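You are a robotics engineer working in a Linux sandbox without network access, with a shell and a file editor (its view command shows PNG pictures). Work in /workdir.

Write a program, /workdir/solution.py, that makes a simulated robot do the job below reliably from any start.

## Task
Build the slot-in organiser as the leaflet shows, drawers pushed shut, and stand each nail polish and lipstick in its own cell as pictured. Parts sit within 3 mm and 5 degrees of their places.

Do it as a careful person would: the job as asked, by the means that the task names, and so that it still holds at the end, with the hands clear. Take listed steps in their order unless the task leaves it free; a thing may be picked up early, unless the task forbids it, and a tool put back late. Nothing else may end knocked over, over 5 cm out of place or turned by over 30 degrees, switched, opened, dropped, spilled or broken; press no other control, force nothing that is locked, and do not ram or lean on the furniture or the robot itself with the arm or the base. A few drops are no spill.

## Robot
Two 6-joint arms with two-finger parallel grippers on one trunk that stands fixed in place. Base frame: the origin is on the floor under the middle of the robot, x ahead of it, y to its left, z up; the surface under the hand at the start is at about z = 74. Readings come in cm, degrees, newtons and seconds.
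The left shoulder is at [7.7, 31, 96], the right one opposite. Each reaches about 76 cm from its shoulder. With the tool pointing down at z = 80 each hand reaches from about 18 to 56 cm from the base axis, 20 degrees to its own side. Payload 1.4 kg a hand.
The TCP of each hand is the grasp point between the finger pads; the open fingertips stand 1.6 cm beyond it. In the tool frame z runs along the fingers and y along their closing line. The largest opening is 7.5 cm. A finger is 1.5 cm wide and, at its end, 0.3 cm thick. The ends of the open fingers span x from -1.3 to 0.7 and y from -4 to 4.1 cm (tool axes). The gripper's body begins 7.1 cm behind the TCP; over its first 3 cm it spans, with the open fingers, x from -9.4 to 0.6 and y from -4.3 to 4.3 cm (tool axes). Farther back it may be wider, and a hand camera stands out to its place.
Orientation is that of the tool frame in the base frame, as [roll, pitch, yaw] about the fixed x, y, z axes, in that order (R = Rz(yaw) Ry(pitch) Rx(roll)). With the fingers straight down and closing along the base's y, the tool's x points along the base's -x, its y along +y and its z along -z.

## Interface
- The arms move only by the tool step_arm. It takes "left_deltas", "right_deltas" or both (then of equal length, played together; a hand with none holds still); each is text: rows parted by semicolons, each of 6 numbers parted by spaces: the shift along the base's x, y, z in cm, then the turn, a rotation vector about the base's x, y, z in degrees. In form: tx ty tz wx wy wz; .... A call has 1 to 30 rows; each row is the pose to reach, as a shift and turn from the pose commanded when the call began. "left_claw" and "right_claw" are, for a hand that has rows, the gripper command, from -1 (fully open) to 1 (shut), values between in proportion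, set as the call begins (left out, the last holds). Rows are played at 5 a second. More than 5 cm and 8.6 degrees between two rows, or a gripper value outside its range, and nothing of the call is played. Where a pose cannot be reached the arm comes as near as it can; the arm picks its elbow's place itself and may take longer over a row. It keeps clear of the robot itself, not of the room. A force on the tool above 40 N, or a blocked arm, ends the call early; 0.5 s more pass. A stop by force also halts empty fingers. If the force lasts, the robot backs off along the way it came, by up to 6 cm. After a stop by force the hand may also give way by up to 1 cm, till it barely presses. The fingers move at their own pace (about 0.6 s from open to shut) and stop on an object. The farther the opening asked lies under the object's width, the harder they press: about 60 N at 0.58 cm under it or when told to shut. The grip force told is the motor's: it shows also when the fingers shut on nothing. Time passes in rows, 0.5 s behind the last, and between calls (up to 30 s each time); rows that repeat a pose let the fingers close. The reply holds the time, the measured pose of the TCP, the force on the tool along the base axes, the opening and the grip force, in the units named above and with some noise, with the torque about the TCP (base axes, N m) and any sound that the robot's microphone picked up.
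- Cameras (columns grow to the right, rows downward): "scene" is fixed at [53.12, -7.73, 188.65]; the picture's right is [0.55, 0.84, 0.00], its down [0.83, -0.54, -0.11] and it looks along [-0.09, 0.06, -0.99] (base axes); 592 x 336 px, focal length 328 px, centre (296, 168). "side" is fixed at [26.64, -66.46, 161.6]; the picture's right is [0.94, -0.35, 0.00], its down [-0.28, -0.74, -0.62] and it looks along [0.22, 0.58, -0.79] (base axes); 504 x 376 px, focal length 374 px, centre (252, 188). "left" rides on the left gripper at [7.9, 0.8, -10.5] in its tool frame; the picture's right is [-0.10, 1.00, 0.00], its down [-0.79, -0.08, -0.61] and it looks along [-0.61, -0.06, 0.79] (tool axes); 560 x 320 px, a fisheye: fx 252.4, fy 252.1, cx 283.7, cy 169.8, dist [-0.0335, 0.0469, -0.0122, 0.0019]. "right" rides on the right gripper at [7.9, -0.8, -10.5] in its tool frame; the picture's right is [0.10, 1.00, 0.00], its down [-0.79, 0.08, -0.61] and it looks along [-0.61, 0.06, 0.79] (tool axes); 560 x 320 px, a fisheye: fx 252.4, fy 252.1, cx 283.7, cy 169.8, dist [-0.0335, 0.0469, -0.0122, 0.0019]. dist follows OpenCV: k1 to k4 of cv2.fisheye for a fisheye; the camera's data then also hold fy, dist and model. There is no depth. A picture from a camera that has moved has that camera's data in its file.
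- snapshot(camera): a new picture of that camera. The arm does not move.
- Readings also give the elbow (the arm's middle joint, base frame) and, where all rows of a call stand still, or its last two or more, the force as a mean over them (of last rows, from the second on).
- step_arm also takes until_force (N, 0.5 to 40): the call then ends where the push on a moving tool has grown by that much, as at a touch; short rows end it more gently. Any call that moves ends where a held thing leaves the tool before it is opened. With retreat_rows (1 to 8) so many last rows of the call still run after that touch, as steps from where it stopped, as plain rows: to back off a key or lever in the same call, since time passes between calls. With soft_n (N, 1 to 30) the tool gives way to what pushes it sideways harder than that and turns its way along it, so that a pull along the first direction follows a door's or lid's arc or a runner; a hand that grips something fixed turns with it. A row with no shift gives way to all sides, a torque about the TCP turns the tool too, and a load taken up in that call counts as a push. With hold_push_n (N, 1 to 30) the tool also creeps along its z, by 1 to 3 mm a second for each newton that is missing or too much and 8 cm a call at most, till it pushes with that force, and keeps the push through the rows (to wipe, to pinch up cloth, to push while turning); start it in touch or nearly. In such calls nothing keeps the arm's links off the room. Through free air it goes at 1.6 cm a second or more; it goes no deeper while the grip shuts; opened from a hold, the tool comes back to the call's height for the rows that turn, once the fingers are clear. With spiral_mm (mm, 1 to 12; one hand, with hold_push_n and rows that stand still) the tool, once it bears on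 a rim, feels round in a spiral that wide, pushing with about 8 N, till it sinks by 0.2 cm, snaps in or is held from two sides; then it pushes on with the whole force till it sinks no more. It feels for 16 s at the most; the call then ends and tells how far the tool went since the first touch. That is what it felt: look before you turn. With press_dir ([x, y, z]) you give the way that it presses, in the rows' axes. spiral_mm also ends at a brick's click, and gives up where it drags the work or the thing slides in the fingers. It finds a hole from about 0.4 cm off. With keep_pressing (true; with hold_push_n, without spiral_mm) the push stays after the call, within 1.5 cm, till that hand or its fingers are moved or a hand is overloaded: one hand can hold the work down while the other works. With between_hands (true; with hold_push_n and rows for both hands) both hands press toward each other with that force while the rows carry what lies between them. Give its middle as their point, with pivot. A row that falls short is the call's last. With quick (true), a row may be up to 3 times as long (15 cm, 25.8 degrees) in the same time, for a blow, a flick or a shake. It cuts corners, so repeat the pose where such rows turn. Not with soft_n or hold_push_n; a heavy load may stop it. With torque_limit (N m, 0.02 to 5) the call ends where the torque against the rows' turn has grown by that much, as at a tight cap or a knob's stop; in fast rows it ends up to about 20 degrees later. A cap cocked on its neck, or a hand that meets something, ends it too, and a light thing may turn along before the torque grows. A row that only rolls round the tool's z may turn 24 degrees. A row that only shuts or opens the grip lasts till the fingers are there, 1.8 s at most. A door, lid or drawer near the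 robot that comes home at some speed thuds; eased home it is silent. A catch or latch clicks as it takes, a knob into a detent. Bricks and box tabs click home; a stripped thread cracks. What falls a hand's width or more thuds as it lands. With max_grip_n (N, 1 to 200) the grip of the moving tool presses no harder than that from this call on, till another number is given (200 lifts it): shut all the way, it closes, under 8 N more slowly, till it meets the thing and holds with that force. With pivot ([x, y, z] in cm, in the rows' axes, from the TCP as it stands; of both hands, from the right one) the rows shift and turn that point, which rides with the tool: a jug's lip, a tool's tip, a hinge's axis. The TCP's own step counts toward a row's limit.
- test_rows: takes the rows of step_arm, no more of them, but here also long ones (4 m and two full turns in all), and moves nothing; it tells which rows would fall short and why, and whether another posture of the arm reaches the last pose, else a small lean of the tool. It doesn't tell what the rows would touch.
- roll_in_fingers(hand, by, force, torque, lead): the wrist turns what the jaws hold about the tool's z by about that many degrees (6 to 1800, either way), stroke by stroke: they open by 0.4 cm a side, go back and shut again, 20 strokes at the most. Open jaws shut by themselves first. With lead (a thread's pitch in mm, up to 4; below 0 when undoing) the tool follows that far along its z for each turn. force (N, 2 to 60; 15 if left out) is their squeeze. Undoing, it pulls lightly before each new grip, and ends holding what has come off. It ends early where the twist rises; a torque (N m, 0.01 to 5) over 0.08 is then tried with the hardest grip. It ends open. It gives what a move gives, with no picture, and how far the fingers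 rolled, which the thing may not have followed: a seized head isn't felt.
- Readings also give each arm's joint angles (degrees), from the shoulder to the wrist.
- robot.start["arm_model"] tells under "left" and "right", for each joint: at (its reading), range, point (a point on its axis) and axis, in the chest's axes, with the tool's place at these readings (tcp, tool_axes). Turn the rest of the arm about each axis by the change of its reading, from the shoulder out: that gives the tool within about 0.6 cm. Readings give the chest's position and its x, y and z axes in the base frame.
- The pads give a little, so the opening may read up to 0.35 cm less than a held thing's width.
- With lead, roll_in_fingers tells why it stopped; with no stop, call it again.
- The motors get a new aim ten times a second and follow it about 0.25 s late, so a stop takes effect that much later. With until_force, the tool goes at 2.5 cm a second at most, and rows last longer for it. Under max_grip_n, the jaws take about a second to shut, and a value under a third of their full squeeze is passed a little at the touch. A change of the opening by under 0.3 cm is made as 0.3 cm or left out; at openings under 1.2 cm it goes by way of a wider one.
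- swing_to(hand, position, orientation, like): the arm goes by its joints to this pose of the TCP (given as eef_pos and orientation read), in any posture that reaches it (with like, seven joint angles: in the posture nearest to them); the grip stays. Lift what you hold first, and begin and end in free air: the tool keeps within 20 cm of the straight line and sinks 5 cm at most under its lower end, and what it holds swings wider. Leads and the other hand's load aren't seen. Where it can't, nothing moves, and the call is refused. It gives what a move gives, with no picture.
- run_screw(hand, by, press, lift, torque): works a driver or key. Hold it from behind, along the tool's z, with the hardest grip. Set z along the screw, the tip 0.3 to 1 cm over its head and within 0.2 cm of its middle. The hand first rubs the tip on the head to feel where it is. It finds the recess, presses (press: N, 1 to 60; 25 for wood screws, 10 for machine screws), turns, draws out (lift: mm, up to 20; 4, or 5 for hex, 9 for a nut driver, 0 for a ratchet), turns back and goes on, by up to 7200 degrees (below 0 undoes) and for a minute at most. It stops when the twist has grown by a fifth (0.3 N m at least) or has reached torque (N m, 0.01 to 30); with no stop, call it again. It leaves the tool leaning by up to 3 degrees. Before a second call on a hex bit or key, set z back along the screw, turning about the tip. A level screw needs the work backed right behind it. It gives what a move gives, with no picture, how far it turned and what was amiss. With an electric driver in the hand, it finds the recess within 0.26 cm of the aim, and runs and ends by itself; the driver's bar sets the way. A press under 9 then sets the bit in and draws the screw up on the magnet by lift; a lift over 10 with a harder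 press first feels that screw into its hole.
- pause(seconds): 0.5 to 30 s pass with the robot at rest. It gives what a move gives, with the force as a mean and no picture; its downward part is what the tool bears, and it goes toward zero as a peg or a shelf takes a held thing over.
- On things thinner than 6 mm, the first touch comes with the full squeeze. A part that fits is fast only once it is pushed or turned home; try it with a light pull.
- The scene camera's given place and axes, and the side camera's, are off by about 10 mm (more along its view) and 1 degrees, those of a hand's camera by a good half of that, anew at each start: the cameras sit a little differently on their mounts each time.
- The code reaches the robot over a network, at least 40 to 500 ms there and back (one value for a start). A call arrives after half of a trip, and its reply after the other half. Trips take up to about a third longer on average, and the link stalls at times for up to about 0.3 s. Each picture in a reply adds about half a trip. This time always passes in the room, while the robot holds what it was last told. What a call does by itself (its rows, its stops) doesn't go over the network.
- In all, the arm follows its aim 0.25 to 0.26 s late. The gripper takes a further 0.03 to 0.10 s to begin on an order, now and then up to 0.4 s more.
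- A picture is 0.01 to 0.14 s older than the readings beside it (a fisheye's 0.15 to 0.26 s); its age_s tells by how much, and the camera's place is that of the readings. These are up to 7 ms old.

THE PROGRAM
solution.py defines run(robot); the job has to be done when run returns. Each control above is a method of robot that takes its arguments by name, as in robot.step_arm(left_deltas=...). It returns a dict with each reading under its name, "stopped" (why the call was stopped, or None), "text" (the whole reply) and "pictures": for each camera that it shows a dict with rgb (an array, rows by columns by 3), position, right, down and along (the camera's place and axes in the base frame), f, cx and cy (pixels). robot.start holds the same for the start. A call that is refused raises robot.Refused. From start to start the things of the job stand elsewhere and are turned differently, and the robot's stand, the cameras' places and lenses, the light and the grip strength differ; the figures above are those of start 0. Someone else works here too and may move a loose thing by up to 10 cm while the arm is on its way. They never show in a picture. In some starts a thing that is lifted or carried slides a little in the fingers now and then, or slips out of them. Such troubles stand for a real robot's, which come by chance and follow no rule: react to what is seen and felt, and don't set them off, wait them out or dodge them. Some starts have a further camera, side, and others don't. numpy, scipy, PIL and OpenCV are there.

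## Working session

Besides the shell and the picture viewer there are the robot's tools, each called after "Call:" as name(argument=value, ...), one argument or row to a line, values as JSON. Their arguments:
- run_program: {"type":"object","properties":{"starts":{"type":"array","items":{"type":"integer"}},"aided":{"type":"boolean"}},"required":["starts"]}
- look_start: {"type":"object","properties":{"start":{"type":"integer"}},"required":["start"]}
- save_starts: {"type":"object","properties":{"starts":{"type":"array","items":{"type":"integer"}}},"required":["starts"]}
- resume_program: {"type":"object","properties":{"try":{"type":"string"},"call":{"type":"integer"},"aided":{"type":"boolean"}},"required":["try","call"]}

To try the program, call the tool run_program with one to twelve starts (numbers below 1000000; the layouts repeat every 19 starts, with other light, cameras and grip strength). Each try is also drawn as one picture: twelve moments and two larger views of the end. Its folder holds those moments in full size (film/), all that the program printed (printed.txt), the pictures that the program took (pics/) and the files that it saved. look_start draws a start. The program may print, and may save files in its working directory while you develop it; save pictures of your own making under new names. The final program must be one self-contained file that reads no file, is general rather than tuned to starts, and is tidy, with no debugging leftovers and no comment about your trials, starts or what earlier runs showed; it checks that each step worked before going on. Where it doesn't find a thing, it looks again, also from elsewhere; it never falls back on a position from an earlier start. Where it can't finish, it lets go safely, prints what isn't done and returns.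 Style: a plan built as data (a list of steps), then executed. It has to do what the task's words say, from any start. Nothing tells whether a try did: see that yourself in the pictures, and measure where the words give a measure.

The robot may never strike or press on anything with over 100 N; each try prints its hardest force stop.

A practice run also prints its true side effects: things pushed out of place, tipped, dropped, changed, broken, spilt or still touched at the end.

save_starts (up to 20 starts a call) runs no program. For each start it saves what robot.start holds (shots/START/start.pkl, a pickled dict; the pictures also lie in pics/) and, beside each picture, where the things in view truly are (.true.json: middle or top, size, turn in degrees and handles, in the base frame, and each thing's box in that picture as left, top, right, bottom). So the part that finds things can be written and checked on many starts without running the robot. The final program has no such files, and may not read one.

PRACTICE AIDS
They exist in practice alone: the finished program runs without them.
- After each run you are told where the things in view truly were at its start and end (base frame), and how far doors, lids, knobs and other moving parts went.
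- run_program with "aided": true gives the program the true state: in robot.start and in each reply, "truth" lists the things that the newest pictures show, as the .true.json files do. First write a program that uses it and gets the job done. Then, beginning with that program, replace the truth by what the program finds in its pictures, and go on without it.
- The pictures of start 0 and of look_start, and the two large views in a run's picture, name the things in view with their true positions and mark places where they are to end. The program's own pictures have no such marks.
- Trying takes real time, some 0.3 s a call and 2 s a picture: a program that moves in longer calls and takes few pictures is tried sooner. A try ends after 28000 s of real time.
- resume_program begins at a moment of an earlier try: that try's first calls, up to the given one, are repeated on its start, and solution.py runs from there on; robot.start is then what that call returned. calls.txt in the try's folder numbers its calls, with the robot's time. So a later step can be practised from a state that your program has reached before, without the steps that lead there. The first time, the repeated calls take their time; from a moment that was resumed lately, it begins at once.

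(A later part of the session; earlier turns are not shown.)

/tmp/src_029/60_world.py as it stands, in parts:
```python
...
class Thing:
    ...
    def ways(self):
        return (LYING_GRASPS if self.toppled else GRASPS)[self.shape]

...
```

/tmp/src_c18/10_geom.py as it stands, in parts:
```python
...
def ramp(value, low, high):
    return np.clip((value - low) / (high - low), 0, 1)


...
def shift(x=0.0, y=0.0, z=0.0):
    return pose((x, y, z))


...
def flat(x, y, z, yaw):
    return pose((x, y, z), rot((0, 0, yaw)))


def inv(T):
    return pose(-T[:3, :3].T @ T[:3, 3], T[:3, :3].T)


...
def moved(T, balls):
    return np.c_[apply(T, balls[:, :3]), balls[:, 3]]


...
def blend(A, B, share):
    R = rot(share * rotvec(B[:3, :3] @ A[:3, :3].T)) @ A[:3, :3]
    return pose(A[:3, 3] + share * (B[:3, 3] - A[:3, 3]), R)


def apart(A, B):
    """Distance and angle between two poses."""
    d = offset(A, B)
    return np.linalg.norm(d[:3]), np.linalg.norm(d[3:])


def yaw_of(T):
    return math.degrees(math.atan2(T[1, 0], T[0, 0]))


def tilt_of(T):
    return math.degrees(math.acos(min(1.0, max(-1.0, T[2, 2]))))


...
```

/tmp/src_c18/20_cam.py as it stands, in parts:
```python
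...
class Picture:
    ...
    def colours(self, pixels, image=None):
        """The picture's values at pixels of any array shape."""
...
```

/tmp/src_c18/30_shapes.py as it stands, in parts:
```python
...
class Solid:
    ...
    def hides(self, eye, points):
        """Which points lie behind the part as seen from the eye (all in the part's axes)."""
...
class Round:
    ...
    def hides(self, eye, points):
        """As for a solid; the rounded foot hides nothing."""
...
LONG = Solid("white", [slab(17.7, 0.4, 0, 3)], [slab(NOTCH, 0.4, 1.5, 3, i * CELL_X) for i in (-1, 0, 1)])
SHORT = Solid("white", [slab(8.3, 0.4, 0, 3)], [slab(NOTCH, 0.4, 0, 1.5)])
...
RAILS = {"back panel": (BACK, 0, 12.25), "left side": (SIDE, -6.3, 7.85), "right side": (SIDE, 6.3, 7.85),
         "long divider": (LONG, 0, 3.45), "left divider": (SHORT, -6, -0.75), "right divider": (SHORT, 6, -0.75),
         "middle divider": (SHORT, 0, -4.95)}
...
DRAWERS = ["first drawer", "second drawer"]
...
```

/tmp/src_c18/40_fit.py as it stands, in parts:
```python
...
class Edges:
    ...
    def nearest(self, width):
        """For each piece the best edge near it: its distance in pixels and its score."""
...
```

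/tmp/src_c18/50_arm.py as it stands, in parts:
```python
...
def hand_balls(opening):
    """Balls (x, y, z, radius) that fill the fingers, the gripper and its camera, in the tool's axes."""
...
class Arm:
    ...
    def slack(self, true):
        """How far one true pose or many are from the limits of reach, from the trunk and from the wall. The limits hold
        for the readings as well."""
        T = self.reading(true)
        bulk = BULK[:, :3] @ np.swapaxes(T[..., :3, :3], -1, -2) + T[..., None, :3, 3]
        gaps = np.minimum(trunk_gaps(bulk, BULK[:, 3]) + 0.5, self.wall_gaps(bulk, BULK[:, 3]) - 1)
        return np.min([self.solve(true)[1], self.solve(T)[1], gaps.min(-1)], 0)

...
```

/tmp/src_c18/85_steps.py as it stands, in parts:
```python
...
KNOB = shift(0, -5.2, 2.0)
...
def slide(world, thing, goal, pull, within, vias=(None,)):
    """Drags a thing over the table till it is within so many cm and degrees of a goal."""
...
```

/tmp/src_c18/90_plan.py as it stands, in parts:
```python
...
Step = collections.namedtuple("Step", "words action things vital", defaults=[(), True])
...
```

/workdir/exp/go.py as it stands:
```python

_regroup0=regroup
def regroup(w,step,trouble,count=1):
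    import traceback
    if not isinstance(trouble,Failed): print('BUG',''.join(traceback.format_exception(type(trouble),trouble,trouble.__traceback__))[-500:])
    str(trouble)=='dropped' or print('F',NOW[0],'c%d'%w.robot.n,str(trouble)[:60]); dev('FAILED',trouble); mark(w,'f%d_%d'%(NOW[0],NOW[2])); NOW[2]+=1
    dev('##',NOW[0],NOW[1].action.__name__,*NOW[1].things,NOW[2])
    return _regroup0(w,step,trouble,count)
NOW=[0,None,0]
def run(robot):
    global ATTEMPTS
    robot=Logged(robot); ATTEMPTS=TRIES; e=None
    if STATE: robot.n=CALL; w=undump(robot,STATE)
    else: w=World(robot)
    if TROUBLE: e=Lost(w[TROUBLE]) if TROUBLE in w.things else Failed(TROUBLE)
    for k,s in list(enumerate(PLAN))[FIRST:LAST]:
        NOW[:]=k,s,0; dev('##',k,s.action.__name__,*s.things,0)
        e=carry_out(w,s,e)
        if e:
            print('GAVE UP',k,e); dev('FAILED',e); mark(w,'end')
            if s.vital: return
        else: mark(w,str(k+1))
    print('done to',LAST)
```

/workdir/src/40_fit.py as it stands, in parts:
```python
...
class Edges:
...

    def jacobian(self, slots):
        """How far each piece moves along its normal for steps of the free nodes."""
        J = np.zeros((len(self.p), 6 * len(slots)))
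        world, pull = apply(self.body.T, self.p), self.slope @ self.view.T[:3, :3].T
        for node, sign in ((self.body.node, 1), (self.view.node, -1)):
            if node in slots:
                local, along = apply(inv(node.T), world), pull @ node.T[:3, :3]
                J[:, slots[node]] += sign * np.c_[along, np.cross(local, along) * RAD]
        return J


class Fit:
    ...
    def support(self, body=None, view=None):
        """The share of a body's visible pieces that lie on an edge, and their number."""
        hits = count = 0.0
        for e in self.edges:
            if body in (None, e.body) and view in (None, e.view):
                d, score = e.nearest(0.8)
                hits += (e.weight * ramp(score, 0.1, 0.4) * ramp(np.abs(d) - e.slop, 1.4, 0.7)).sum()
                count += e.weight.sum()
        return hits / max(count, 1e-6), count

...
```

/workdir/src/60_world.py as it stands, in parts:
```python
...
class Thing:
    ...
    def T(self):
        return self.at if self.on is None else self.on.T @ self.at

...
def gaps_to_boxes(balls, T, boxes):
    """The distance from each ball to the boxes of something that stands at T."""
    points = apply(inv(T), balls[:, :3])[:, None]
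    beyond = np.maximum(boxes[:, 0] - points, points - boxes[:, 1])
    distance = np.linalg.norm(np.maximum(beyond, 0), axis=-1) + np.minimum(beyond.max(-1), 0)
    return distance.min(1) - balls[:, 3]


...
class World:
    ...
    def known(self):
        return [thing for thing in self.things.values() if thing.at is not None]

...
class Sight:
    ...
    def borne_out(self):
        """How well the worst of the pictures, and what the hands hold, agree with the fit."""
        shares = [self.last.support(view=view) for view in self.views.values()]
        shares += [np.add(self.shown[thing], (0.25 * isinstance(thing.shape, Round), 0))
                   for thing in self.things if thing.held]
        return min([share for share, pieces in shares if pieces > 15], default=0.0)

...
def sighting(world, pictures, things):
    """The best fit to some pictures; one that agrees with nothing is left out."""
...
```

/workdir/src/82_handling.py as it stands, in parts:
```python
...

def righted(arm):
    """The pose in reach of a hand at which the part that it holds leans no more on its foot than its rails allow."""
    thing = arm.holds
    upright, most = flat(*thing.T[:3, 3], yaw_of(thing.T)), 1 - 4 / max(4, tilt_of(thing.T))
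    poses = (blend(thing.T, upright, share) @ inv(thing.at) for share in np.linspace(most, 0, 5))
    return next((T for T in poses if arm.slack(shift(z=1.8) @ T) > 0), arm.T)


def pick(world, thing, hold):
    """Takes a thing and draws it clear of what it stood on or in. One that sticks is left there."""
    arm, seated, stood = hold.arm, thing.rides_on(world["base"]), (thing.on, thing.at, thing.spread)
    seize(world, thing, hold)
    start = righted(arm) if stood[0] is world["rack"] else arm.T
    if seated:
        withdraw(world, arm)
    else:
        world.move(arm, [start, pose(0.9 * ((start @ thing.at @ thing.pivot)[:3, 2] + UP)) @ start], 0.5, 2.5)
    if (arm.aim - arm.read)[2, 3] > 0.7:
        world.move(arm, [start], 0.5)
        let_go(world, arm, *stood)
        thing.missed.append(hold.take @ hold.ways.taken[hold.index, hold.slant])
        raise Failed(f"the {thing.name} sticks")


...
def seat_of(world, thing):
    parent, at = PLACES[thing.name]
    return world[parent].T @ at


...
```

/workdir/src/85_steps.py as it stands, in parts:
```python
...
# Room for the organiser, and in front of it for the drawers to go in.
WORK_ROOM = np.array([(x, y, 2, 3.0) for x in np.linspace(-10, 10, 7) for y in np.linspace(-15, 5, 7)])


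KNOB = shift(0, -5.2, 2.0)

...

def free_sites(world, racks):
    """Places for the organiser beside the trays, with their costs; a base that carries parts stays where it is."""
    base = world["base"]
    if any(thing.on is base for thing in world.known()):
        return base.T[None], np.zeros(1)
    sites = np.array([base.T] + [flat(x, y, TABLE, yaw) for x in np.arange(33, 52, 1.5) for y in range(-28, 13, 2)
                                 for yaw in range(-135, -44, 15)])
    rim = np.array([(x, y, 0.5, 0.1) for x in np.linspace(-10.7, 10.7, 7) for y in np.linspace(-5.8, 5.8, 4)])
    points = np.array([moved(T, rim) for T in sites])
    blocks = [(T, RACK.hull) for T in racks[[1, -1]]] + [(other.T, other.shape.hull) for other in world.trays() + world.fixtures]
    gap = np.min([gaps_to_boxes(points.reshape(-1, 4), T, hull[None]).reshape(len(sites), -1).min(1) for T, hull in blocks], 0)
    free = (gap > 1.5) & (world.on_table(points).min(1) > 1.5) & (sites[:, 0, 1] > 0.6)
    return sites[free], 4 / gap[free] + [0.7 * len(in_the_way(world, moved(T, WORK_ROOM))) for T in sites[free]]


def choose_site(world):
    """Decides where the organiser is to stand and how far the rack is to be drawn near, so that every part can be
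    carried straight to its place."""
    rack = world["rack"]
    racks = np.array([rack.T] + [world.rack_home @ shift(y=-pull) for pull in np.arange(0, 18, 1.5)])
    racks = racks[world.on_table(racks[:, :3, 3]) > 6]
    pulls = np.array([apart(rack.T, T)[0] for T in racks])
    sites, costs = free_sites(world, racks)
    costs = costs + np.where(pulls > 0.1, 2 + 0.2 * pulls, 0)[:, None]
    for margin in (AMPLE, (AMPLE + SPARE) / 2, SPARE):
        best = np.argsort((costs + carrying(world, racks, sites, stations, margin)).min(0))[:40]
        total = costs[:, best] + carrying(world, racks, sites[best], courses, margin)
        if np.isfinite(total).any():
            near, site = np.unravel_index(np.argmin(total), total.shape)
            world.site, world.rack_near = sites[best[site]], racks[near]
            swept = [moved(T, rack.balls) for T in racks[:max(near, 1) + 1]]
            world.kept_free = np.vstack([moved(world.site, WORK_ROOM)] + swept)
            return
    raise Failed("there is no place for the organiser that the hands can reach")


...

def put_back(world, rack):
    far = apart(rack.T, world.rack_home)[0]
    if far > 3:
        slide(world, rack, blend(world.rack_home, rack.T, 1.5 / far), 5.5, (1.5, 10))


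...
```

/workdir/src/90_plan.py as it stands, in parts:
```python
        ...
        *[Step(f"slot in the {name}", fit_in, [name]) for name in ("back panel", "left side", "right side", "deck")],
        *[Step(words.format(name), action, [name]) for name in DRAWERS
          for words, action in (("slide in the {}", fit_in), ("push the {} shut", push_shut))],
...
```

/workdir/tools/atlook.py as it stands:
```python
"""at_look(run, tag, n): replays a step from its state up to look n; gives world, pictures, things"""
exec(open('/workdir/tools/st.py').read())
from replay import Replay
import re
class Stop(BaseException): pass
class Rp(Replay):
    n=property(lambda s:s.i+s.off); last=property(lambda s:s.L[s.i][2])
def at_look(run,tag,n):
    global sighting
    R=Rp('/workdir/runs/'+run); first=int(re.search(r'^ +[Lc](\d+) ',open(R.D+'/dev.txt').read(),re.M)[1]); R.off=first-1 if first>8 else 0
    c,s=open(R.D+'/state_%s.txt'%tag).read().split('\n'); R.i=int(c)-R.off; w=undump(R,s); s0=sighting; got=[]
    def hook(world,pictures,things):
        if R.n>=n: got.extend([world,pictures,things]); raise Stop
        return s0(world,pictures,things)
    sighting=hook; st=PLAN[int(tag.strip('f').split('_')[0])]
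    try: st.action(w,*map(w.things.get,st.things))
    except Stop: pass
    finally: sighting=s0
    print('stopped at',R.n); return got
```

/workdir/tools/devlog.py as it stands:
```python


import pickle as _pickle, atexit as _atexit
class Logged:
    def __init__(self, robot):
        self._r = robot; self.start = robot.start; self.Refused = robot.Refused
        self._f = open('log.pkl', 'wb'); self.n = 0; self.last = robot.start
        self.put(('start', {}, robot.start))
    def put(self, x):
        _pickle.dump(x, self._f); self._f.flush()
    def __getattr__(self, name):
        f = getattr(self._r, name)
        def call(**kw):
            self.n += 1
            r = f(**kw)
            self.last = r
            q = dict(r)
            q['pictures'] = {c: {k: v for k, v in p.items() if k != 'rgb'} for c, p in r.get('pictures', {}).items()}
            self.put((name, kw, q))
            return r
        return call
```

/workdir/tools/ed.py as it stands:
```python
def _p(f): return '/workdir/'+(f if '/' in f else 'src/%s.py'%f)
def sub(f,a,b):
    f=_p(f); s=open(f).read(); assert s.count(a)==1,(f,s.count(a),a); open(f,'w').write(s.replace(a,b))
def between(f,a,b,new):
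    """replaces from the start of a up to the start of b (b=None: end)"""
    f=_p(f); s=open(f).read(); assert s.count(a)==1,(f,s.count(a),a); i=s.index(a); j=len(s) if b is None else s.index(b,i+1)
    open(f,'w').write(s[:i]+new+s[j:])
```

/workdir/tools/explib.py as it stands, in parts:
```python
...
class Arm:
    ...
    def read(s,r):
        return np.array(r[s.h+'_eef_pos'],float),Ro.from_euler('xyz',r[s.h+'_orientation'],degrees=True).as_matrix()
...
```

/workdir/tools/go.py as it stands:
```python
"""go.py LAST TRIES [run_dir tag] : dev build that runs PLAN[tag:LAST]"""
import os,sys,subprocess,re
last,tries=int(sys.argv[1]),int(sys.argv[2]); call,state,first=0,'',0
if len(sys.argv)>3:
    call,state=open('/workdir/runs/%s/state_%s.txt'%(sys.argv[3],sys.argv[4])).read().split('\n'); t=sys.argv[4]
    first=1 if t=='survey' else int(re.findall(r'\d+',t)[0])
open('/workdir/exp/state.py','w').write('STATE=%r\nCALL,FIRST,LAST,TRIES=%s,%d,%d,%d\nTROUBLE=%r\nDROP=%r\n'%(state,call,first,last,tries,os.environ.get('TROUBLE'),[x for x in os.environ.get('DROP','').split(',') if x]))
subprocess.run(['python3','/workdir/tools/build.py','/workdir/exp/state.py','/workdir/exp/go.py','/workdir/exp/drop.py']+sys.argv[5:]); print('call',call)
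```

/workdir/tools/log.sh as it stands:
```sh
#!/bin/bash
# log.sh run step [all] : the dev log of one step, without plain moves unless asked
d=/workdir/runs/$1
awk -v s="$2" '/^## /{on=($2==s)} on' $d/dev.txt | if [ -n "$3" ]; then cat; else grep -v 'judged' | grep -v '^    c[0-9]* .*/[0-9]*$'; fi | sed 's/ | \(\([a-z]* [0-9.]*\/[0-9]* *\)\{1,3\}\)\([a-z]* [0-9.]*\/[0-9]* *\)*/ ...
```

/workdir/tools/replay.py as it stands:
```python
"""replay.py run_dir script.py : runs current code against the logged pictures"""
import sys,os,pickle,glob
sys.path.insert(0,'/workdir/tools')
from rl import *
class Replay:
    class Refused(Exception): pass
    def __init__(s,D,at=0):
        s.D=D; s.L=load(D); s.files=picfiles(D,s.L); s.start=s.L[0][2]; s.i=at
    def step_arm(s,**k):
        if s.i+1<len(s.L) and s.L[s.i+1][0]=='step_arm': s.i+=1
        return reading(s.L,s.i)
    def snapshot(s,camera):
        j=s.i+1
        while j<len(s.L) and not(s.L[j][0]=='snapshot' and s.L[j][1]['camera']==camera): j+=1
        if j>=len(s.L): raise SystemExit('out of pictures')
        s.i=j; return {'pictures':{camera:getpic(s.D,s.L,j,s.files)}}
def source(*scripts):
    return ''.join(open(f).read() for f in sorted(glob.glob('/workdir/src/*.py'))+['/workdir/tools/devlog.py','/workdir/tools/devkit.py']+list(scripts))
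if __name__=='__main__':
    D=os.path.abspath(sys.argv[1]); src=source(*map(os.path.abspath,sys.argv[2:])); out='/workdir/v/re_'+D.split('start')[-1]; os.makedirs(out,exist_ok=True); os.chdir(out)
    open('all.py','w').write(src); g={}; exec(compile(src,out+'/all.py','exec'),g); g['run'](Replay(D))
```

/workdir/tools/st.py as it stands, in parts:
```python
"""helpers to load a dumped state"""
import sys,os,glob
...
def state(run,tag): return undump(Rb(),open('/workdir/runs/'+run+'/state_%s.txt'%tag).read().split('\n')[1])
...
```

```bash
cd /workdir; cat tools/mont.py | head -20; python3 - <<'EOF'
from PIL import Image
a=Image.open('/workdir/runs/046_start89/L0273.jpg'); b=Image.open('/workdir/runs/046_start99/L0173.jpg')
print(a.size,b.size)
m=Image.new('RGB',(1120,a.size[1]+b.size[1])); m.paste(a,(0,0)); m.paste(b,(0,a.size[1])); m.resize((896,int(m.size[1]*0.8))).save('/tmp/m.jpg',quality=88)
EOF
bash tools/log.sh 046_start99 6 | cut -c1-170 | sed -n 14,50p
```

```text
import sys,cv2,numpy as np
# usage: mont.py out scale cols rot files...
out,sc,cols,rot=sys.argv[1],float(sys.argv[2]),int(sys.argv[3]),int(sys.argv[4])
ims=[]
for f in sys.argv[5:]:
    im=cv2.imread(f)
    if im is None: continue
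    if rot: im=im[::-1,::-1].copy()
    im=cv2.resize(im,None,fx=sc,fy=sc,interpolation=cv2.INTER_CUBIC if sc>1 else cv2.INTER_AREA)
    cv2.putText(im,f.split('/')[-1][:-4],(5,18),0,0.55,(0,255,255),2)
    ims.append(im)
H=max(i.shape[0] for i in ims);W=max(i.shape[1] for i in ims)
ims=[np.pad(i,((0,H-i.shape[0]),(0,W-i.shape[1]),(0,0))) for i in ims]
while len(ims)%cols: ims.append(ims[0]*0)
cv2.imwrite(out,np.vstack([np.hstack(ims[i:i+cols]) for i in range(0,len(ims),cols)]))
(1120, 1280) (1120, 640)
FAILED the right side is not where it was
== f6_1 call 178 cpu 61
## 6 fit_in right side 2
  L180 0.2s l[-0.38 -0.28 0.15 -1.7 -0.5 0.0] | londiv 0.60/38 rac 0.92/66 rigdiv 0.58/18 
  facing right side -89 0.82
  facing right side -89 -0.12
  facing right side 91 -0.12
  facing right side 91 -0.04
  L182 0.2s l[-0.18 -0.16 -0.13 0.2 -0.2 0.5] | londiv 0.82/45 rac 0.80/49 rigdiv 0.51/39 
  facing right side -89 0.82
  facing right side -89 -0.09
  facing right side -89 -0.12
  facing right side -89 -0.12
  facing right side 91 -0.12
  facing right side 91 -0.11
  facing right side 91 -0.04
  facing right side 91 0.02
  L184 0.2s l[-0.37 -0.13 0.36 -2.1 -1.9 0.5] | londiv 0.62/72 rac 0.88/59 rigdiv 0.53/20 
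  facing right side -89 0.83
  facing right side -89 -0.08
  facing right side -89 0.85
  facing right side -89 -0.11
  facing right side -89 -0.12
  facing right side -89 -0.09
  facing right side 91 -0.12
  facing right side 91 -0.11
  facing right side 91 -0.10
  facing right side 91 -0.04
  facing right side 91 0.01
  facing right side 91 -0.08
  L187 0.2s l[-0.14 -0.48 0.81 0.2 0.3 -2.0] | londiv 0.71/46 rac 0.98/67 rigdiv 0.57/15 
  facing right side -89 0.85
  facing right side -89 -0.09
  facing right side -89 0.95
  facing right side -89 0.59
  facing right side -89 -0.12
  facing right side -89 -0.12
```

View /tmp/m.jpg

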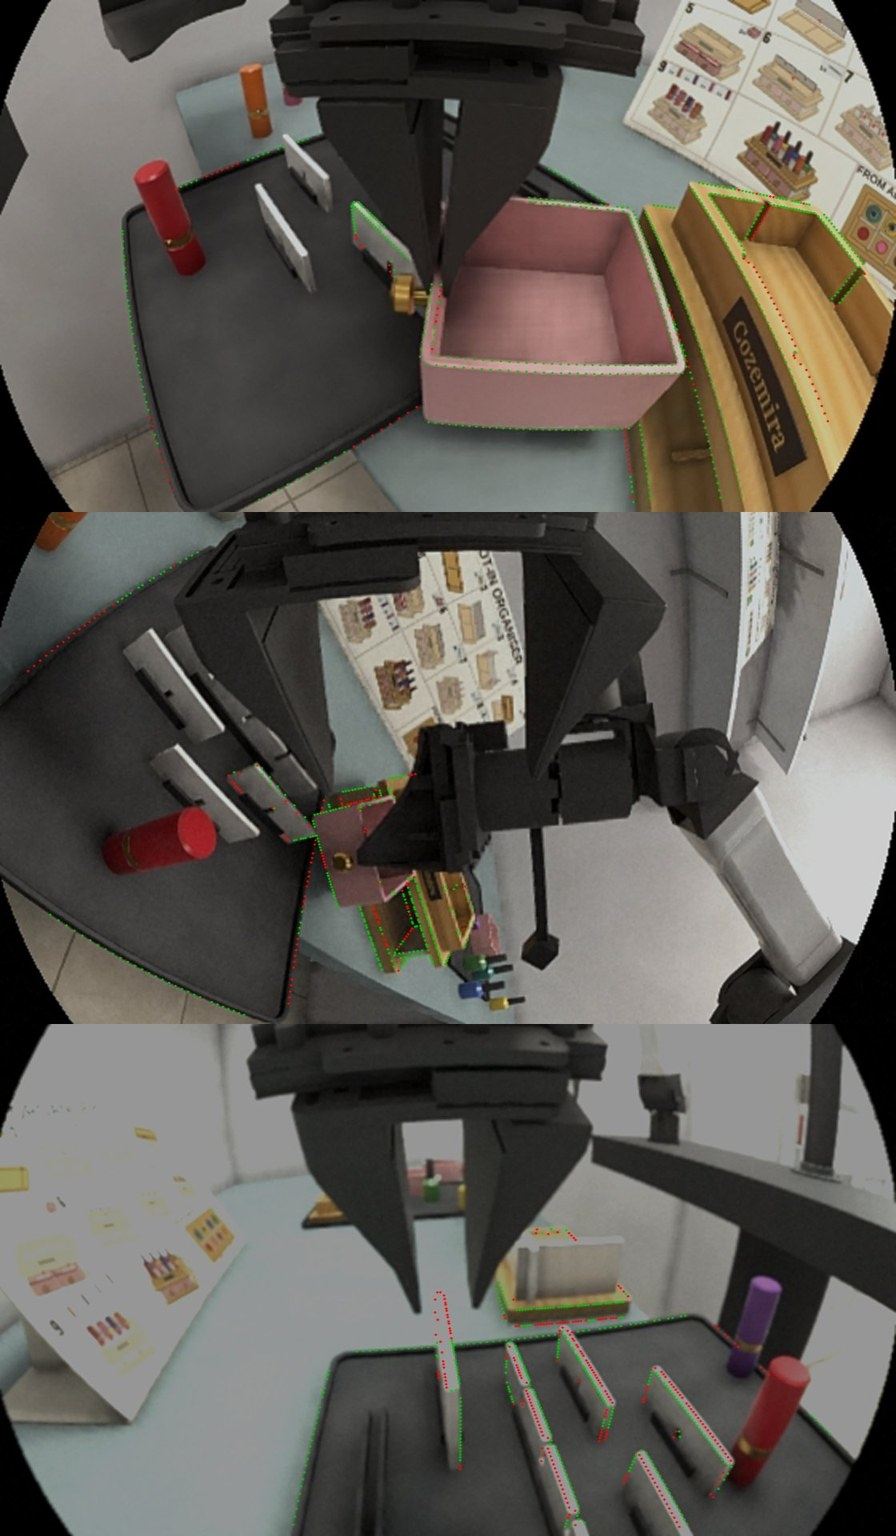

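```bash
cd /workdir; cat src/20_cam.py; sed -n '/^def table_tint/,/^def \|^class /p' src/65_find.py src/2*.py src/60*.py | head -30; cat tools/mock.py | head -60; ls st | head -30; sed -n '/^PLACES/,/^$/p' src/30_shapes.py; grep -n "^DRAWER\b\|^DRAWER " -A4 src/30_shapes.py
```

```text
# ----------------------------------------------------------------------------------------------
# Pictures
# ----------------------------------------------------------------------------------------------


class Picture:
    """One picture with its lens and the camera's place as the robot gives it."""

    def __init__(self, data):
        axes = np.column_stack([data["right"], data["down"], data["along"]])
        self.T = pose(data["position"], Rotation.from_matrix(axes).as_matrix())
        self.f = np.array([data["f"], data.get("fy", data["f"])], float)
        self.centre = np.array([data["cx"], data["cy"]], float) - 0.5
        self.fisheye = data.get("model") == "fisheye"
        self.dist = np.array(data["dist"], float) if data.get("dist") is not None else None
        self.rgb = np.asarray(data["rgb"])[:, :, :3].astype(np.float32)
        self.size = np.array(self.rgb.shape[1::-1])

    def balance(self, tint):
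        """Takes out a colour cast, and keeps glare white."""
        self.rgb = np.minimum(self.rgb / tint, 250 / tint.max())

    def _bent(self, angle):
        a, k = angle * angle, self.dist
        return angle * (1 + a * (k[0] + a * (k[1] + a * (k[2] + a * k[3]))))

    def project(self, P):
        """Pixels of points given in the camera's axes."""
        if self.fisheye:
            r = np.hypot(P[..., 0], P[..., 1]) + 1e-9
            scale = self._bent(np.minimum(np.arctan2(r, P[..., 2]), 1.6)) / r
        else:
            scale = 1 / np.maximum(P[..., 2], 1e-3)
        return P[..., :2] * scale[..., None] * self.f + self.centre

    def rays(self, pixels):
        """Unit directions of pixels, in the camera's axes."""
        m = (np.asarray(pixels, float) - self.centre) / self.f
        if not self.fisheye:
            return unit(np.concatenate([m, np.ones(m.shape[:-1] + (1,))], -1))
        r = np.linalg.norm(m, axis=-1, keepdims=True) + 1e-9
        angles = np.linspace(0, 1.6, 400)
        angle = np.interp(r, self._bent(angles), angles)
        return np.concatenate([m / r * np.sin(angle), np.cos(angle)], -1)

    def inside(self, pixels, border=3):
        ok = ((pixels > border) & (pixels < self.size - 1 - border)).all(-1)
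        if self.fisheye:
            ok &= np.linalg.norm(pixels - self.centre, axis=-1) < 0.485 * self.size[0] - border
        return ok

    def colours(self, pixels, image=None):
        """The picture's values at pixels of any array shape."""
        image = self.rgb if image is None else image
        spots = np.asarray(pixels, np.float32).reshape(-1, 2)
        count = len(spots)
        spots = np.pad(spots, ((0, 1024 - count % 1024), (0, 0))).reshape(-1, 1024, 2)
        values = cv2.remap(image, spots, None, cv2.INTER_LINEAR, borderMode=cv2.BORDER_REPLICATE)
        return values.reshape((-1,) + image.shape[2:])[:count].reshape(np.shape(pixels)[:-1] + image.shape[2:])


def table_tint(picture):
    """How the table's colour in a picture differs from its true one; nothing if little of the table shows."""
    spots = apply(inv(picture.T), list(itertools.product(range(38, 80), range(-70, 70), [TABLE])))
    pixels = picture.project(spots)
    colours = picture.colours(pixels[picture.inside(pixels) & (spots[:, 2] > 1)])
    colours = colours[(colours.max(1) > 80) & (colours[:, 0] < 1.15 * colours[:, 1])]
    if len(colours) < 500:
        return []
    usual = np.median(colours, 0)
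    for _ in range(6):
        ratio = np.log((colours + 1) / (usual + 1))
        level = ratio.mean(1)
        weight = np.exp(-((ratio - level[:, None]) ** 2).sum(1) / 0.06**2 - (level / 0.35) ** 2) + 1e-9
        usual = weight @ colours / weight.sum()
    return [(usual / TABLE_COLOUR).astype(np.float32)]


def disc(radius):
"""mock.py state_file... : plays the plan with ideal kinematics and no pictures"""
import sys,os,time,traceback,glob
sys.path.insert(0,'/workdir/tools')
os.makedirs('/tmp/mock%d'%os.getpid(),exist_ok=True)
files=[os.path.abspath(f) for f in sys.argv[1:] if not f.startswith('-')]; V='-v' in sys.argv
os.chdir('/tmp/mock%d'%os.getpid())
for _f in sorted(glob.glob('/workdir/src/*.py'))+['/workdir/tools/devlog.py','/workdir/tools/devkit.py']: exec(compile(open(_f).read(),_f,'exec'))
class Rb: n=0; t=0; pics=0
def play(self,arm,readings,push=(0,0,0),spot=(0,0,0),rest=0,claw=None,nudges=()):
    sl=min(arm.slack(arm.true(T)) for T in readings)
    if sl<-0.05: note('UNREACHABLE %.1f'%sl)
    for T in [arm.aim]+list(readings): pass
    gap=between_arms(self,arm,[arm.true(T) for T in readings[::2]]).min()
    if gap<4: note('ARMS %.1f'%gap)
    g=min(self.gaps(arm.balls(arm.true(T),arm.opening),[x for x in self.known() if x.name==getattr(self,'target',None)]).min() for T in readings)
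    if g<0.05 and not any(fr.name=='drag' for fr in traceback.extract_stack()):
        B=np.vstack([arm.balls(arm.true(T),arm.opening) for T in readings]); who=min([(gaps_to_boxes(B,x.T,x.shape.boxes).min(),x.name,B[np.argmin(gaps_to_boxes(B,x.T,x.shape.boxes)),3]) for x in self.known()+self.fixtures if x.name!=self.target and not x.held]+[(trunk_gaps(B,B[:,3]).min()+.5,'trunk',0)])
        note('HAND %.1f %s r%.1f'%(g,*who[1:]))
    arm.aim=arm.read=readings[-1]; arm.joints=arm.solve(arm.read)[0]
    self.robot.n+=1; self.robot.t+=0.2*(len(readings)+rest)+0.8
def grip(self,arm,opening):
    arm.opening=opening or (self.tw if self.target else 0)
    if not opening and NOW[0]=='push_shut': arm.opening=0.0
class Seen:
    def adopt(s): return s
    def sure(s,*a,**k): return True
def look(self,arms,things,**k):
    self.robot.pics+=len(arms); NOW[2]=max(NOW[2],len(arms)); return Seen()
World.play,World.grip,World.look=play,grip,look
_reach=reach_for
def reach_for(world,arm,thing,ways,grip,*a,**k):
    world.target=thing.name; world.tw=ways.width; note('%s:%s'%(arm.name[0],short(thing.name))+'(%.0f)'%(180-tilt_of(thing.T@grip))*V,1); return _reach(world,arm,thing,ways,grip,*a,**k)
NOW=['',[],0]
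def note(s,plain=0):
    if not plain: s='<%s@%s>'%(s,next(fr.name for fr in traceback.extract_stack()[::-1] if fr.name not in('note','play','move','glide','relax')))
    if s not in NOW[1] or plain: NOW[1].append(s)
for fn in files:
    w=undump(Rb(),open(fn).read().split('\n')[1]); out=[]; t0=time.process_time(); w.target=None; w.rack_home=w['rack'].T
    for k,s in list(enumerate(PLAN))[1:]:
        NOW[:]=s.action.__name__,[],0; t=time.process_time()
        try: s.action(w,*map(w.things.get,s.things))
        except Failed as e: out.append('FAILED %d %s %s %s'%(k,s.things,NOW[1],e)); open('/workdir/v/mock_fail.txt','w').write('0\n'+dump(w)); break
        if s.action is choose_site: NOW[1].append('site(%.0f,%.0f|%.0f) pull %.1f'%(*w.site[:2,3],yaw_of(w.site),apart(w.rack_near,w.rack_home)[0]))
        if s.action is fit_in and NOW[2]<2: NOW[1].append('alone')
        if V or any(x[0] in '<sa' for x in NOW[1]) or len(NOW[1])>1: out.append('%d:'%k+' '.join(NOW[1])+(' %.0fs'%(time.process_time()-t) if V else ''))
    print(fn.split('/')[-2],'calls',w.robot.n,'pics',w.robot.pics,'t %.0f cpu %.0f'%(w.robot.t,time.process_time()-t0),' | '.join(out),flush=True)
0
1
10
11
12
13
14
15
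16
17
18
2
3
4
5
6
7
8
9
PLACES = {"back panel": ("base", flat(0, GROOVE_Y, GROOVE_FLOOR, 0)),
          "left side": ("base", flat(-GROOVE_X, SIDE_Y, GROOVE_FLOOR, 90)),
          "right side": ("base", flat(GROOVE_X, SIDE_Y, GROOVE_FLOOR, 90)),
          "deck": ("base", shift(z=GROOVE_FLOOR + 6 - DECK_GROOVE)),
          "first drawer": ("base", shift(-4.39, -1.5, BASE_TOP)),
          "second drawer": ("base", shift(4.39, -1.5, BASE_TOP)),
          "long divider": ("deck", shift(z=DECK_FLOOR)),
          "left divider": ("deck", flat(-CELL_X, 0, DECK_FLOOR, 90)),
          "right divider": ("deck", flat(CELL_X, 0, DECK_FLOOR, 90)),
          "middle divider": ("deck", flat(0, 0, DECK_FLOOR, 90)),
          **{name: ("deck", shift(x, CELL_Y, DECK_FLOOR)) for name, x in zip(POLISHES, CELLS)},
          **{name: ("deck", shift(x, -CELL_Y, DECK_FLOOR)) for name, x in zip(LIPSTICKS, CELLS)}}

171:DRAWER = Solid("rose", [box(-4.1, 4.1, -3.32, 4.9, 0, 4.4)], [box(-3.8, 3.8, -3.02, 4.6, 0.3, 4.4)], 0.15,
172-               plain=[box(-0.7, 0.7, -4.9, -3.32, 1.5, 2.9)])
173-POLISH, LIPSTICK = [1.35, (1.5, 0, 3.43, True), (0.73, 4.5, 7.95, False)], [1.02, (1.09, 0, 7.4, True)]
174-BAND = 2.5
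175-
```

```bash
cd /workdir; cat > /tmp/t3.py <<'EOF'
exec(open('/workdir/tools/st.py').read())
out=[]
for d in sorted(glob.glob('/workdir/runs/04[346]_*')):
    run=os.path.basename(d)
    if not os.path.exists(d+'/state_8.txt'): continue
    w=state(run,'8'); g=[]
    for n in DRAWERS:
        B=np.vstack([moved(seat_of(w,w[n])@shift(0,y,0.6),w[n].balls) for y in (-11,-8)])
        g.append(min(gaps_to_boxes(B,w[m].T,w[m].shape.hull[None]).min() for m in RAILS if w[m].on is w['rack']))
    out.append((int(run.split('start')[1])%19,run,np.round(g,1),np.round(w['base'].T[:2,3]),round(yaw_of(w['base'].T)),round(apart(w.rack_home,w['rack'].T)[0])))
for o in sorted(out,key=lambda o:o[2].min())[:12]: print(*o)
EOF
python3 /tmp/t3.py; python3 - <<'EOF'
import pickle,numpy as np,glob
from PIL import Image
fs=sorted(glob.glob('/workdir/runs/046_start99/pics/*left.png')); print(len(fs),fs[:3])
for n in range(89,101):
    r=[]
    for cam in ('left','right'):
        fs=sorted(glob.glob('/workdir/runs/046_start%d/pics/*%s.png'%(n,cam)))[::8]
        r.append([np.round(np.percentile([(np.asarray(Image.open(f))[60:300,100:460,:3].max(-1)>=250).mean() for f in fs],q),2) for q in (50,100)])
    print(n,r)
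EOF
```

```text
13 046_start89 [-0.9  7.2] [ 47. -10.] -135 14
13 043_start70 [-0.5  6.4] [ 47. -10.] -140 14
15 046_start91 [0.2 6.6] [ 39. -16.] -134 14
15 043_start72 [0.3 5.8] [ 39. -16.] -137 14
11 044_start87 [0.9 6. ] [ 39. -17.] -137 14
7 044_start83 [1.  6.8] [ 48. -12.] -137 16
14 043_start71 [ 8.4 16.9] [40. -6.] -105 8
18 043_start75 [ 9.2 17.1] [42.  0.] -90 16
5 046_start100 [ 9.6 18.3] [40. -3.] -106 9
14 046_start90 [ 9.7 18.2] [39. -6.] -105 8
16 043_start73 [ 9.8 18.4] [40. -7.] -107 8
18 046_start94 [10.3 18.2] [41. -3.] -93 14
138 ['/workdir/runs/046_start99/pics/000_left.png', '/workdir/runs/046_start99/pics/008_left.png', '/workdir/runs/046_start99/pics/060_left.png']
89 [[np.float64(0.0), np.float64(0.03)], [np.float64(0.02), np.float64(0.11)]]
90 [[np.float64(0.0), np.float64(0.0)], [np.float64(0.0), np.float64(0.06)]]
91 [[np.float64(0.0), np.float64(0.05)], [np.float64(0.02), np.float64(0.1)]]
92 [[np.float64(0.0), np.float64(0.08)], [np.float64(0.0), np.float64(0.03)]]
93 [[np.float64(0.04), np.float64(0.17)], [np.float64(0.0), np.float64(0.08)]]
94 [[np.float64(0.0), np.float64(0.05)], [np.float64(0.0), np.float64(0.08)]]
95 [[np.float64(0.0), np.float64(0.0)], [np.float64(0.0), np.float64(0.08)]]
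96 [[np.float64(0.01), np.float64(0.06)], [np.float64(0.01), np.float64(0.1)]]
97 [[np.float64(0.02), np.float64(0.1)], [np.float64(0.03), np.float64(0.21)]]
98 [[np.float64(0.0), np.float64(0.03)], [np.float64(0.0), np.float64(0.0)]]
99 [[np.float64(0.2), np.float64(0.41)], [np.float64(0.03), np.float64(0.15)]]
100 [[np.float64(0.0), np.float64(0.07)], [np.float64(0.02), np.float64(0.08)]]
```

```bash
cd /workdir; python3 tools/mock.py st/7/s.txt st/11/s.txt > /tmp/m1.txt & python3 tools/mock.py st/13/s.txt st/15/s.txt > /tmp/m2.txt; wait; cat /tmp/m1.txt /tmp/m2.txt
cat > /tmp/e3.py <<'EOF'
exec(open('/workdir/tools/ed.py').read())
sub('85_steps','''np.linspace(-15, 5, 7)])


KNOB''','''np.linspace(-15, 5, 7)])
RUN_IN = np.array([(x, y, 3, 1.5) for x in np.linspace(-7, 7, 8) for y in np.linspace(-14.3, -7, 5)])
KNOB''')
sub('85_steps','''def free_sites(world, racks):''','''def hindering(world, racks, sites):
    """A cost for dividers that would wait in the drawers' way, for each place of the rack and of the organiser."""
    balls, gaps = np.vstack([moved(T, RUN_IN) for T in sites]), np.full((len(racks), len(sites)), np.inf)
    for thing in world.known():
        if thing.on is world["rack"] and thing.shape in (LONG, SHORT):
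            each = [gaps_to_boxes(balls, T @ thing.at, thing.shape.hull[None]) for T in racks]
            gaps = np.minimum(gaps, np.reshape(each, gaps.shape + (-1,)).min(-1))
    return 12 * ramp(gaps, 3, 0)


def free_sites(world, racks):''')
sub('85_steps','''    costs = costs + np.where(pulls > 0.1, 2 + 0.2 * pulls, 0)[:, None]
''','''    costs = costs + np.where(pulls > 0.1, 2 + 0.2 * pulls, 0)[:, None] + hindering(world, racks, sites)
''')
EOF
python3 /tmp/e3.py; python3 tools/mock.py st/7/s.txt st/11/s.txt > /tmp/m1.txt & python3 tools/mock.py st/13/s.txt st/15/s.txt > /tmp/m2.txt; wait; cat /tmp/m1.txt /tmp/m2.txt
```

```text
7 calls 311 pics 203 t 1037 cpu 33 1:site(48,-12|-135) pull 15.0 | 2:r:yelpol r:bas | 3:r:oralip l:rac
11 calls 339 pics 215 t 1106 cpu 40 1:site(40,-16|-135) pull 15.0 | 2:r:firdra r:bas r:pinlip r:purlip | 3:r:oralip l:rac | 8:r:firdra r:firdra
13 calls 348 pics 219 t 1150 cpu 40 1:site(48,-12|-135) pull 15.0 | 2:r:yelpol r:blupol r:bas r:pinlip r:purlip | 3:l:oralip l:rac | 5:l:lefsid <HAND -0.6 orange lipstick r2.9@pick> | 7:r:secdra r:dec
15 calls 341 pics 215 t 1142 cpu 41 1:site(40,-16|-135) pull 15.0 | 2:r:secdra r:bas r:pinlip | 3:l:purlip r:oralip l:rac | 8:r:firdra r:firdra
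7 calls 311 pics 203 t 1037 cpu 29 1:site(48,-12|-135) pull 15.0 | 2:r:yelpol r:bas | 3:r:oralip l:rac
11 calls 338 pics 215 t 1111 cpu 37 1:site(40,-16|-135) pull 6.0 | 2:r:firdra r:bas r:pinlip r:purlip | 3:r:oralip l:rac | 5:l:lefsid <HAND -0.3 fixture r2.9@pick> | 6:l:rigsid <HAND 0.0 fixture r2.9@pick> | 8:r:firdra r:firdra | 18:r:yelpol <HAND -0.5 orange lipstick r0.2@pick>
13 calls 348 pics 219 t 1150 cpu 36 1:site(48,-12|-135) pull 15.0 | 2:r:yelpol r:blupol r:bas r:pinlip r:purlip | 3:l:oralip l:rac | 5:l:lefsid <HAND -0.6 orange lipstick r2.9@pick> | 7:r:secdra r:dec
15 calls 349 pics 219 t 1164 cpu 40 1:site(39,-16|-135) pull 6.0 | 2:r:secdra r:bas r:pinlip | 3:l:purlip r:oralip l:rac | 5:l:lefsid <HAND -1.0 fixture r2.9@pick> | 8:r:firdra r:firdra | 10:r:secdra r:secdra
```

```bash
cd /workdir; cat > /tmp/e4.py <<'EOF'
exec(open('/workdir/tools/ed.py').read())
between('85_steps','def hindering(','def free_sites(','')
sub('85_steps',' + hindering(world, racks, sites)','')
sub('85_steps','''def put_back(world, rack):''','''def make_way(world, rack):
    """Pushes the rack back as far as it takes to get its dividers out of the drawers' way."""
    balls, parts = moved(world["base"].T, RUN_IN), [thing for thing in world.known() if thing.on is rack]
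    places = [blend(rack.T, world.rack_home, share) for share in np.linspace(0, 1, 11)]
    gaps = [min(gaps_to_boxes(balls, T @ part.at, part.shape.hull[None]).min() for part in parts) for T in places]
    if gaps[0] < 1.5:
        slide(world, rack, places[np.argmax(np.minimum(gaps, 3.5))], 5.5, (1.3, 6))


def put_back(world, rack):''')
sub('90_plan','''        *[Step(words.format(name)''','''        Step("make way for the drawers", make_way, ["rack"], vital=False),
        *[Step(words.format(name)''')
between('82_handling','def righted(arm):','def pick(world','''def righted(world, arm):
    """A hand's pose at which the part that it holds leans no more than its rails allow, as far as there is room."""
    thing = arm.holds
    upright, most = flat(*thing.T[:3, 3], yaw_of(thing.T)), 1 - 4 / max(4, tilt_of(thing.T))
    poses = np.array([blend(thing.T, upright, share) for share in np.linspace(0, most, 7)]) @ inv(thing.at)
    room = world.room(poses, hand_balls(thing.ways.width))
    free = (arm.slack(shift(z=1.8) @ poses) > 0) & (room > min(0.8, room[0] - 0.1))
    return poses[np.cumprod(free[1:]).sum()]


''')
sub('82_handling','start = righted(arm) if','start = righted(world, arm) if')
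EOF
python3 /tmp/e4.py; python3 tools/mock.py st/7/s.txt st/11/s.txt > /tmp/m1.txt & python3 tools/mock.py st/13/s.txt st/15/s.txt > /tmp/m2.txt; wait; cat /tmp/m1.txt /tmp/m2.txt
```

```text
7 calls 311 pics 203 t 1037 cpu 29 1:site(48,-12|-135) pull 15.0 | 2:r:yelpol r:bas | 3:r:oralip l:rac
11 calls 339 pics 215 t 1106 cpu 36 1:site(40,-16|-135) pull 15.0 | 2:r:firdra r:bas r:pinlip r:purlip | 3:r:oralip l:rac | 9:r:firdra r:firdra
13 calls 348 pics 219 t 1149 cpu 35 1:site(48,-12|-135) pull 15.0 | 2:r:yelpol r:blupol r:bas r:pinlip r:purlip | 3:l:oralip l:rac | 7:r:secdra r:dec
15 calls 341 pics 215 t 1142 cpu 38 1:site(40,-16|-135) pull 15.0 | 2:r:secdra r:bas r:pinlip | 3:l:purlip r:oralip l:rac | 9:r:firdra r:firdra
```

```bash
cd /workdir; cat > /tmp/e5.py <<'EOF'
exec(open('/workdir/tools/ed.py').read())
sub('20_cam','''        self.size = np.array(self.rgb.shape[1::-1])
''','''        self.size, self.glare = np.array(self.rgb.shape[1::-1]), 250.0
''')
sub('20_cam','''        self.rgb = np.minimum(self.rgb / tint, 250 / tint.max())
''','''        self.glare /= tint.max()
        self.rgb = np.minimum(self.rgb / tint, self.glare)
''')
sub('40_fit','''    def jacobian(self, slots):''','''    def telling(self):
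        """The weights of the pieces, but for those of a white part that glare on both sides hides."""
        picture = self.view.what
        darkest = np.minimum(*(picture.colours(self.pixels + far * self.normal).min(-1) for far in (-2, 2)))
        return self.weight * ((darkest < 0.92 * picture.glare) | (self.body.what.material != "white"))

    def jacobian(self, slots):''')
sub('40_fit','''                d, score = e.nearest(0.8)
                hits += (e.weight * ramp(score, 0.1, 0.4) * ramp(np.abs(d) - e.slop, 1.4, 0.7)).sum()
                count += e.weight.sum()
''','''                (d, score), weight = e.nearest(0.8), e.telling()
                hits += (weight * ramp(score, 0.1, 0.4) * ramp(np.abs(d) - e.slop, 1.4, 0.7)).sum()
                count += weight.sum()
''')
EOF
python3 /tmp/e5.py; grep -n "balance(" src/*.py; cat > /tmp/t1.py <<'EOF'
exec(open('/workdir/tools/atlook.py').read())
for tag,n in (('6',173),):
    w,P,th=at_look('046_start99',tag,n)
    s=sighting(w,P,th); print(tag,n,s.borne_out(),{t.name:np.round(s.shown[t],2) for t in s.things})
EOF
timeout 400 python3 /tmp/t1.py 2>&1 | tail -3;  python3 tools/go.py 17 9 046_start89 8
```

```text
src/20_cam.py:19:    def balance(self, tint):
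src/60_world.py:209:            picture.balance(np.median(self.tints[camera], 0))
stopped at 173
6 173 0.6027960208077383 {'right side': array([ 0.72, 26.93]), 'rack': array([  0.6 , 265.01]), 'long divider': array([ 0.53, 69.98]), 'right divider': array([ 0.5 , 43.55]), 'left divider': array([ 0.53, 32.74]), 'base': array([ 0.61, 51.5 ]), 'middle divider': array([ 0.51, 46.62])}
3495 lines
call 257
```

```bash
cd /workdir; python3 - <<'EOF'
from PIL import Image
b=Image.open('/workdir/runs/046_start99/L0173.jpg').crop((480,330,960,640)).resize((960,620),Image.BICUBIC)
a=Image.open('/workdir/runs/046_start99/pics/173_left.png').convert('RGB').crop((240,165,480,320)).resize((960,620),Image.BICUBIC)
m=Image.new('RGB',(960,1240)); m.paste(b,(0,0)); m.paste(a,(0,620)); m.save('/tmp/m.jpg',quality=90)
EOF
grep -h " L[0-9]* " runs/046_start99/dev.txt | grep -o "^ *L[0-9]* [0-9.]*s [lr]\[[^]]*\] | [a-z]*div [0-9.]*/[0-9]*" | awk '{print $1,substr($3,1,1),$(NF-1),$NF}' | tr '\n' ';'; sed -n '/^class Solid/,/^class Round/p' src/30_shapes.py
```

```text
L180 l londiv 0.60/38;L182 l londiv 0.82/45;L184 l londiv 0.62/72;L187 l londiv 0.71/46;L189 l londiv 0.57/67;L353 l londiv 0.67/70;L356 l londiv 0.73/104;L382 l lefdiv 0.64/44;L385 l lefdiv 0.67/52;L411 l rigdiv 0.76/33;L414 l rigdiv 0.83/36;L445 l middiv 0.69/42;L448 l middiv 0.96/51;class Solid:
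    """Boxes with boxes cut out of them; knows its outer edges as short pieces, and what it hides."""

    def __init__(self, material, boxes, cuts=(), rounded=0.0, plain=(), spacing=0.25):
        self.material, self.cuts = material, cuts
        self.skin = np.vstack([corners(b) for b in boxes])
        every = np.array(list(boxes) + list(cuts))
        grid = [np.unique(every[:, :, a].round(4)) for a in range(3)]
        middles = np.stack(np.meshgrid(*[(g[1:] + g[:-1]) / 2 for g in grid], indexing="ij"), -1)
        full = np.zeros(middles.shape[:3], bool)
        for index, b in enumerate(every):
            full[((middles > b[0]) & (middles < b[1])).all(-1)] = index < len(boxes)
        self.boxes = np.array(list(self._merged(grid, full)) + list(plain))
        self.hull = np.array([self.boxes[:, 0].min(0), self.boxes[:, 1].max(0)])
        pieces = np.concatenate(list(self._edges(grid, np.pad(full, 1), spacing)))
        for b in boxes if rounded else ():
            off = np.abs(np.abs(pieces[:, :2] - b[:, :2].mean(0)) - (b[1, :2] - b[0, :2]) / 2)
            level = (pieces[:, 2] > b[0, 2] - 1e-3) & (pieces[:, 2] < b[1, 2] + 1e-3)
            pieces = pieces[~((off < rounded).all(1) & level)]
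        if material == "dark":
            pieces = pieces[(np.abs(pieces[:, :2]) > self.hull[1, :2] - 0.01).any(1)]
        self.pieces = pieces

    @staticmethod
    def _merged(grid, full):
        left = full.copy()
        while left.any():
            low = np.argwhere(left)[0]
            high = low + 1
            for a in range(3):
                while high[a] < full.shape[a]:
                    wider = high + (np.arange(3) == a)
                    if not full[tuple(map(slice, low, wider))].all():
                        break
                    high = wider
            left[tuple(map(slice, low, high))] = False
            yield [[grid[a][low[a]] for a in range(3)], [grid[a][high[a]] for a in range(3)]]

    @staticmethod
    def _edges(grid, full, spacing):
        axes = np.eye(3)
        for a, b, c in ((0, 1, 2), (1, 2, 0), (2, 0, 1)):
            cells = full.transpose(a, b, c)
            for j, k, db, dc in itertools.product(range(len(grid[b])), range(len(grid[c])), (0, 1), (0, 1)):
                round_line = cells[1:-1, j:j + 2, k:k + 2]
                runs, _ = ndimage.label((round_line.sum((1, 2)) == 1) & round_line[:, db, dc])
                for (run,) in ndimage.find_objects(runs):
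                    start, end = grid[a][run.start], grid[a][run.stop]
                    count = max(1, round((end - start - 0.2) / spacing))
                    along = start + 0.1 + (np.arange(count) + 0.5) / count * (end - start - 0.2)
                    points = along[:, None] * axes[a] + grid[b][j] * axes[b] + grid[c][k] * axes[c]
                    rest = np.r_[axes[a], (1 - 2 * db) * axes[b], (1 - 2 * dc) * axes[c]]
                    yield np.c_[points, np.tile(rest, (count, 1))]

    def outline(self, eye):
        """Edge pieces facing the eye: points, directions, outward directions, ways into the brighter face, kinds."""
        p, t, n1, n2 = np.split(self.pieces, 4, axis=1)
        sight = unit(eye - p)
        c1, c2 = (n1 * sight).sum(1), (n2 * sight).sum(1)
        first = np.where((c1 > 0) & (c2 > 0), n1[:, 2] + 0.1 * c1 > n2[:, 2] + 0.1 * c2, c1 > c2)
        inward = -np.where(first[:, None], n2, n1)
        crease = (c1 > 0) & (c2 > 0)
        keep = (np.maximum(c1, c2) > 0) & ~(crease & (np.abs(t[:, 2]) > 0.5) & (np.minimum(c1, c2) < 0.15))
        keep &= ~crease | (self.material != "dark")
        bright = crease | (self.material in ("white", "rose")) & (np.where(first, n1[:, 2], n2[:, 2]) > 0.5)
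        return p[keep], t[keep], (n1 + n2)[keep], inward[keep], np.where(bright, BRIGHT, OUTER)[keep]

    def hides(self, eye, points):
        """Which points lie behind the part as seen from the eye (all in the part's axes)."""
        way = points - eye
        way = 1 / np.where(np.abs(way) < 1e-9, 1e-9, way)
        hidden = self._hit(self.hull[None], eye, way)
        if hidden.any():
            hidden[hidden] = self._hit(self.boxes, eye, way[hidden])
        return hidden

    @staticmethod
    def _hit(boxes, eye, reciprocal):
        a = (boxes[None, :, 0] - eye) * reciprocal[:, None]
        b = (boxes[None, :, 1] - eye) * reciprocal[:, None]
        enter, leave = np.minimum(a, b).max(-1), np.maximum(a, b).min(-1)
        return ((enter < leave) & (enter < 1) & (leave > 0)).any(1)


class Round:
```

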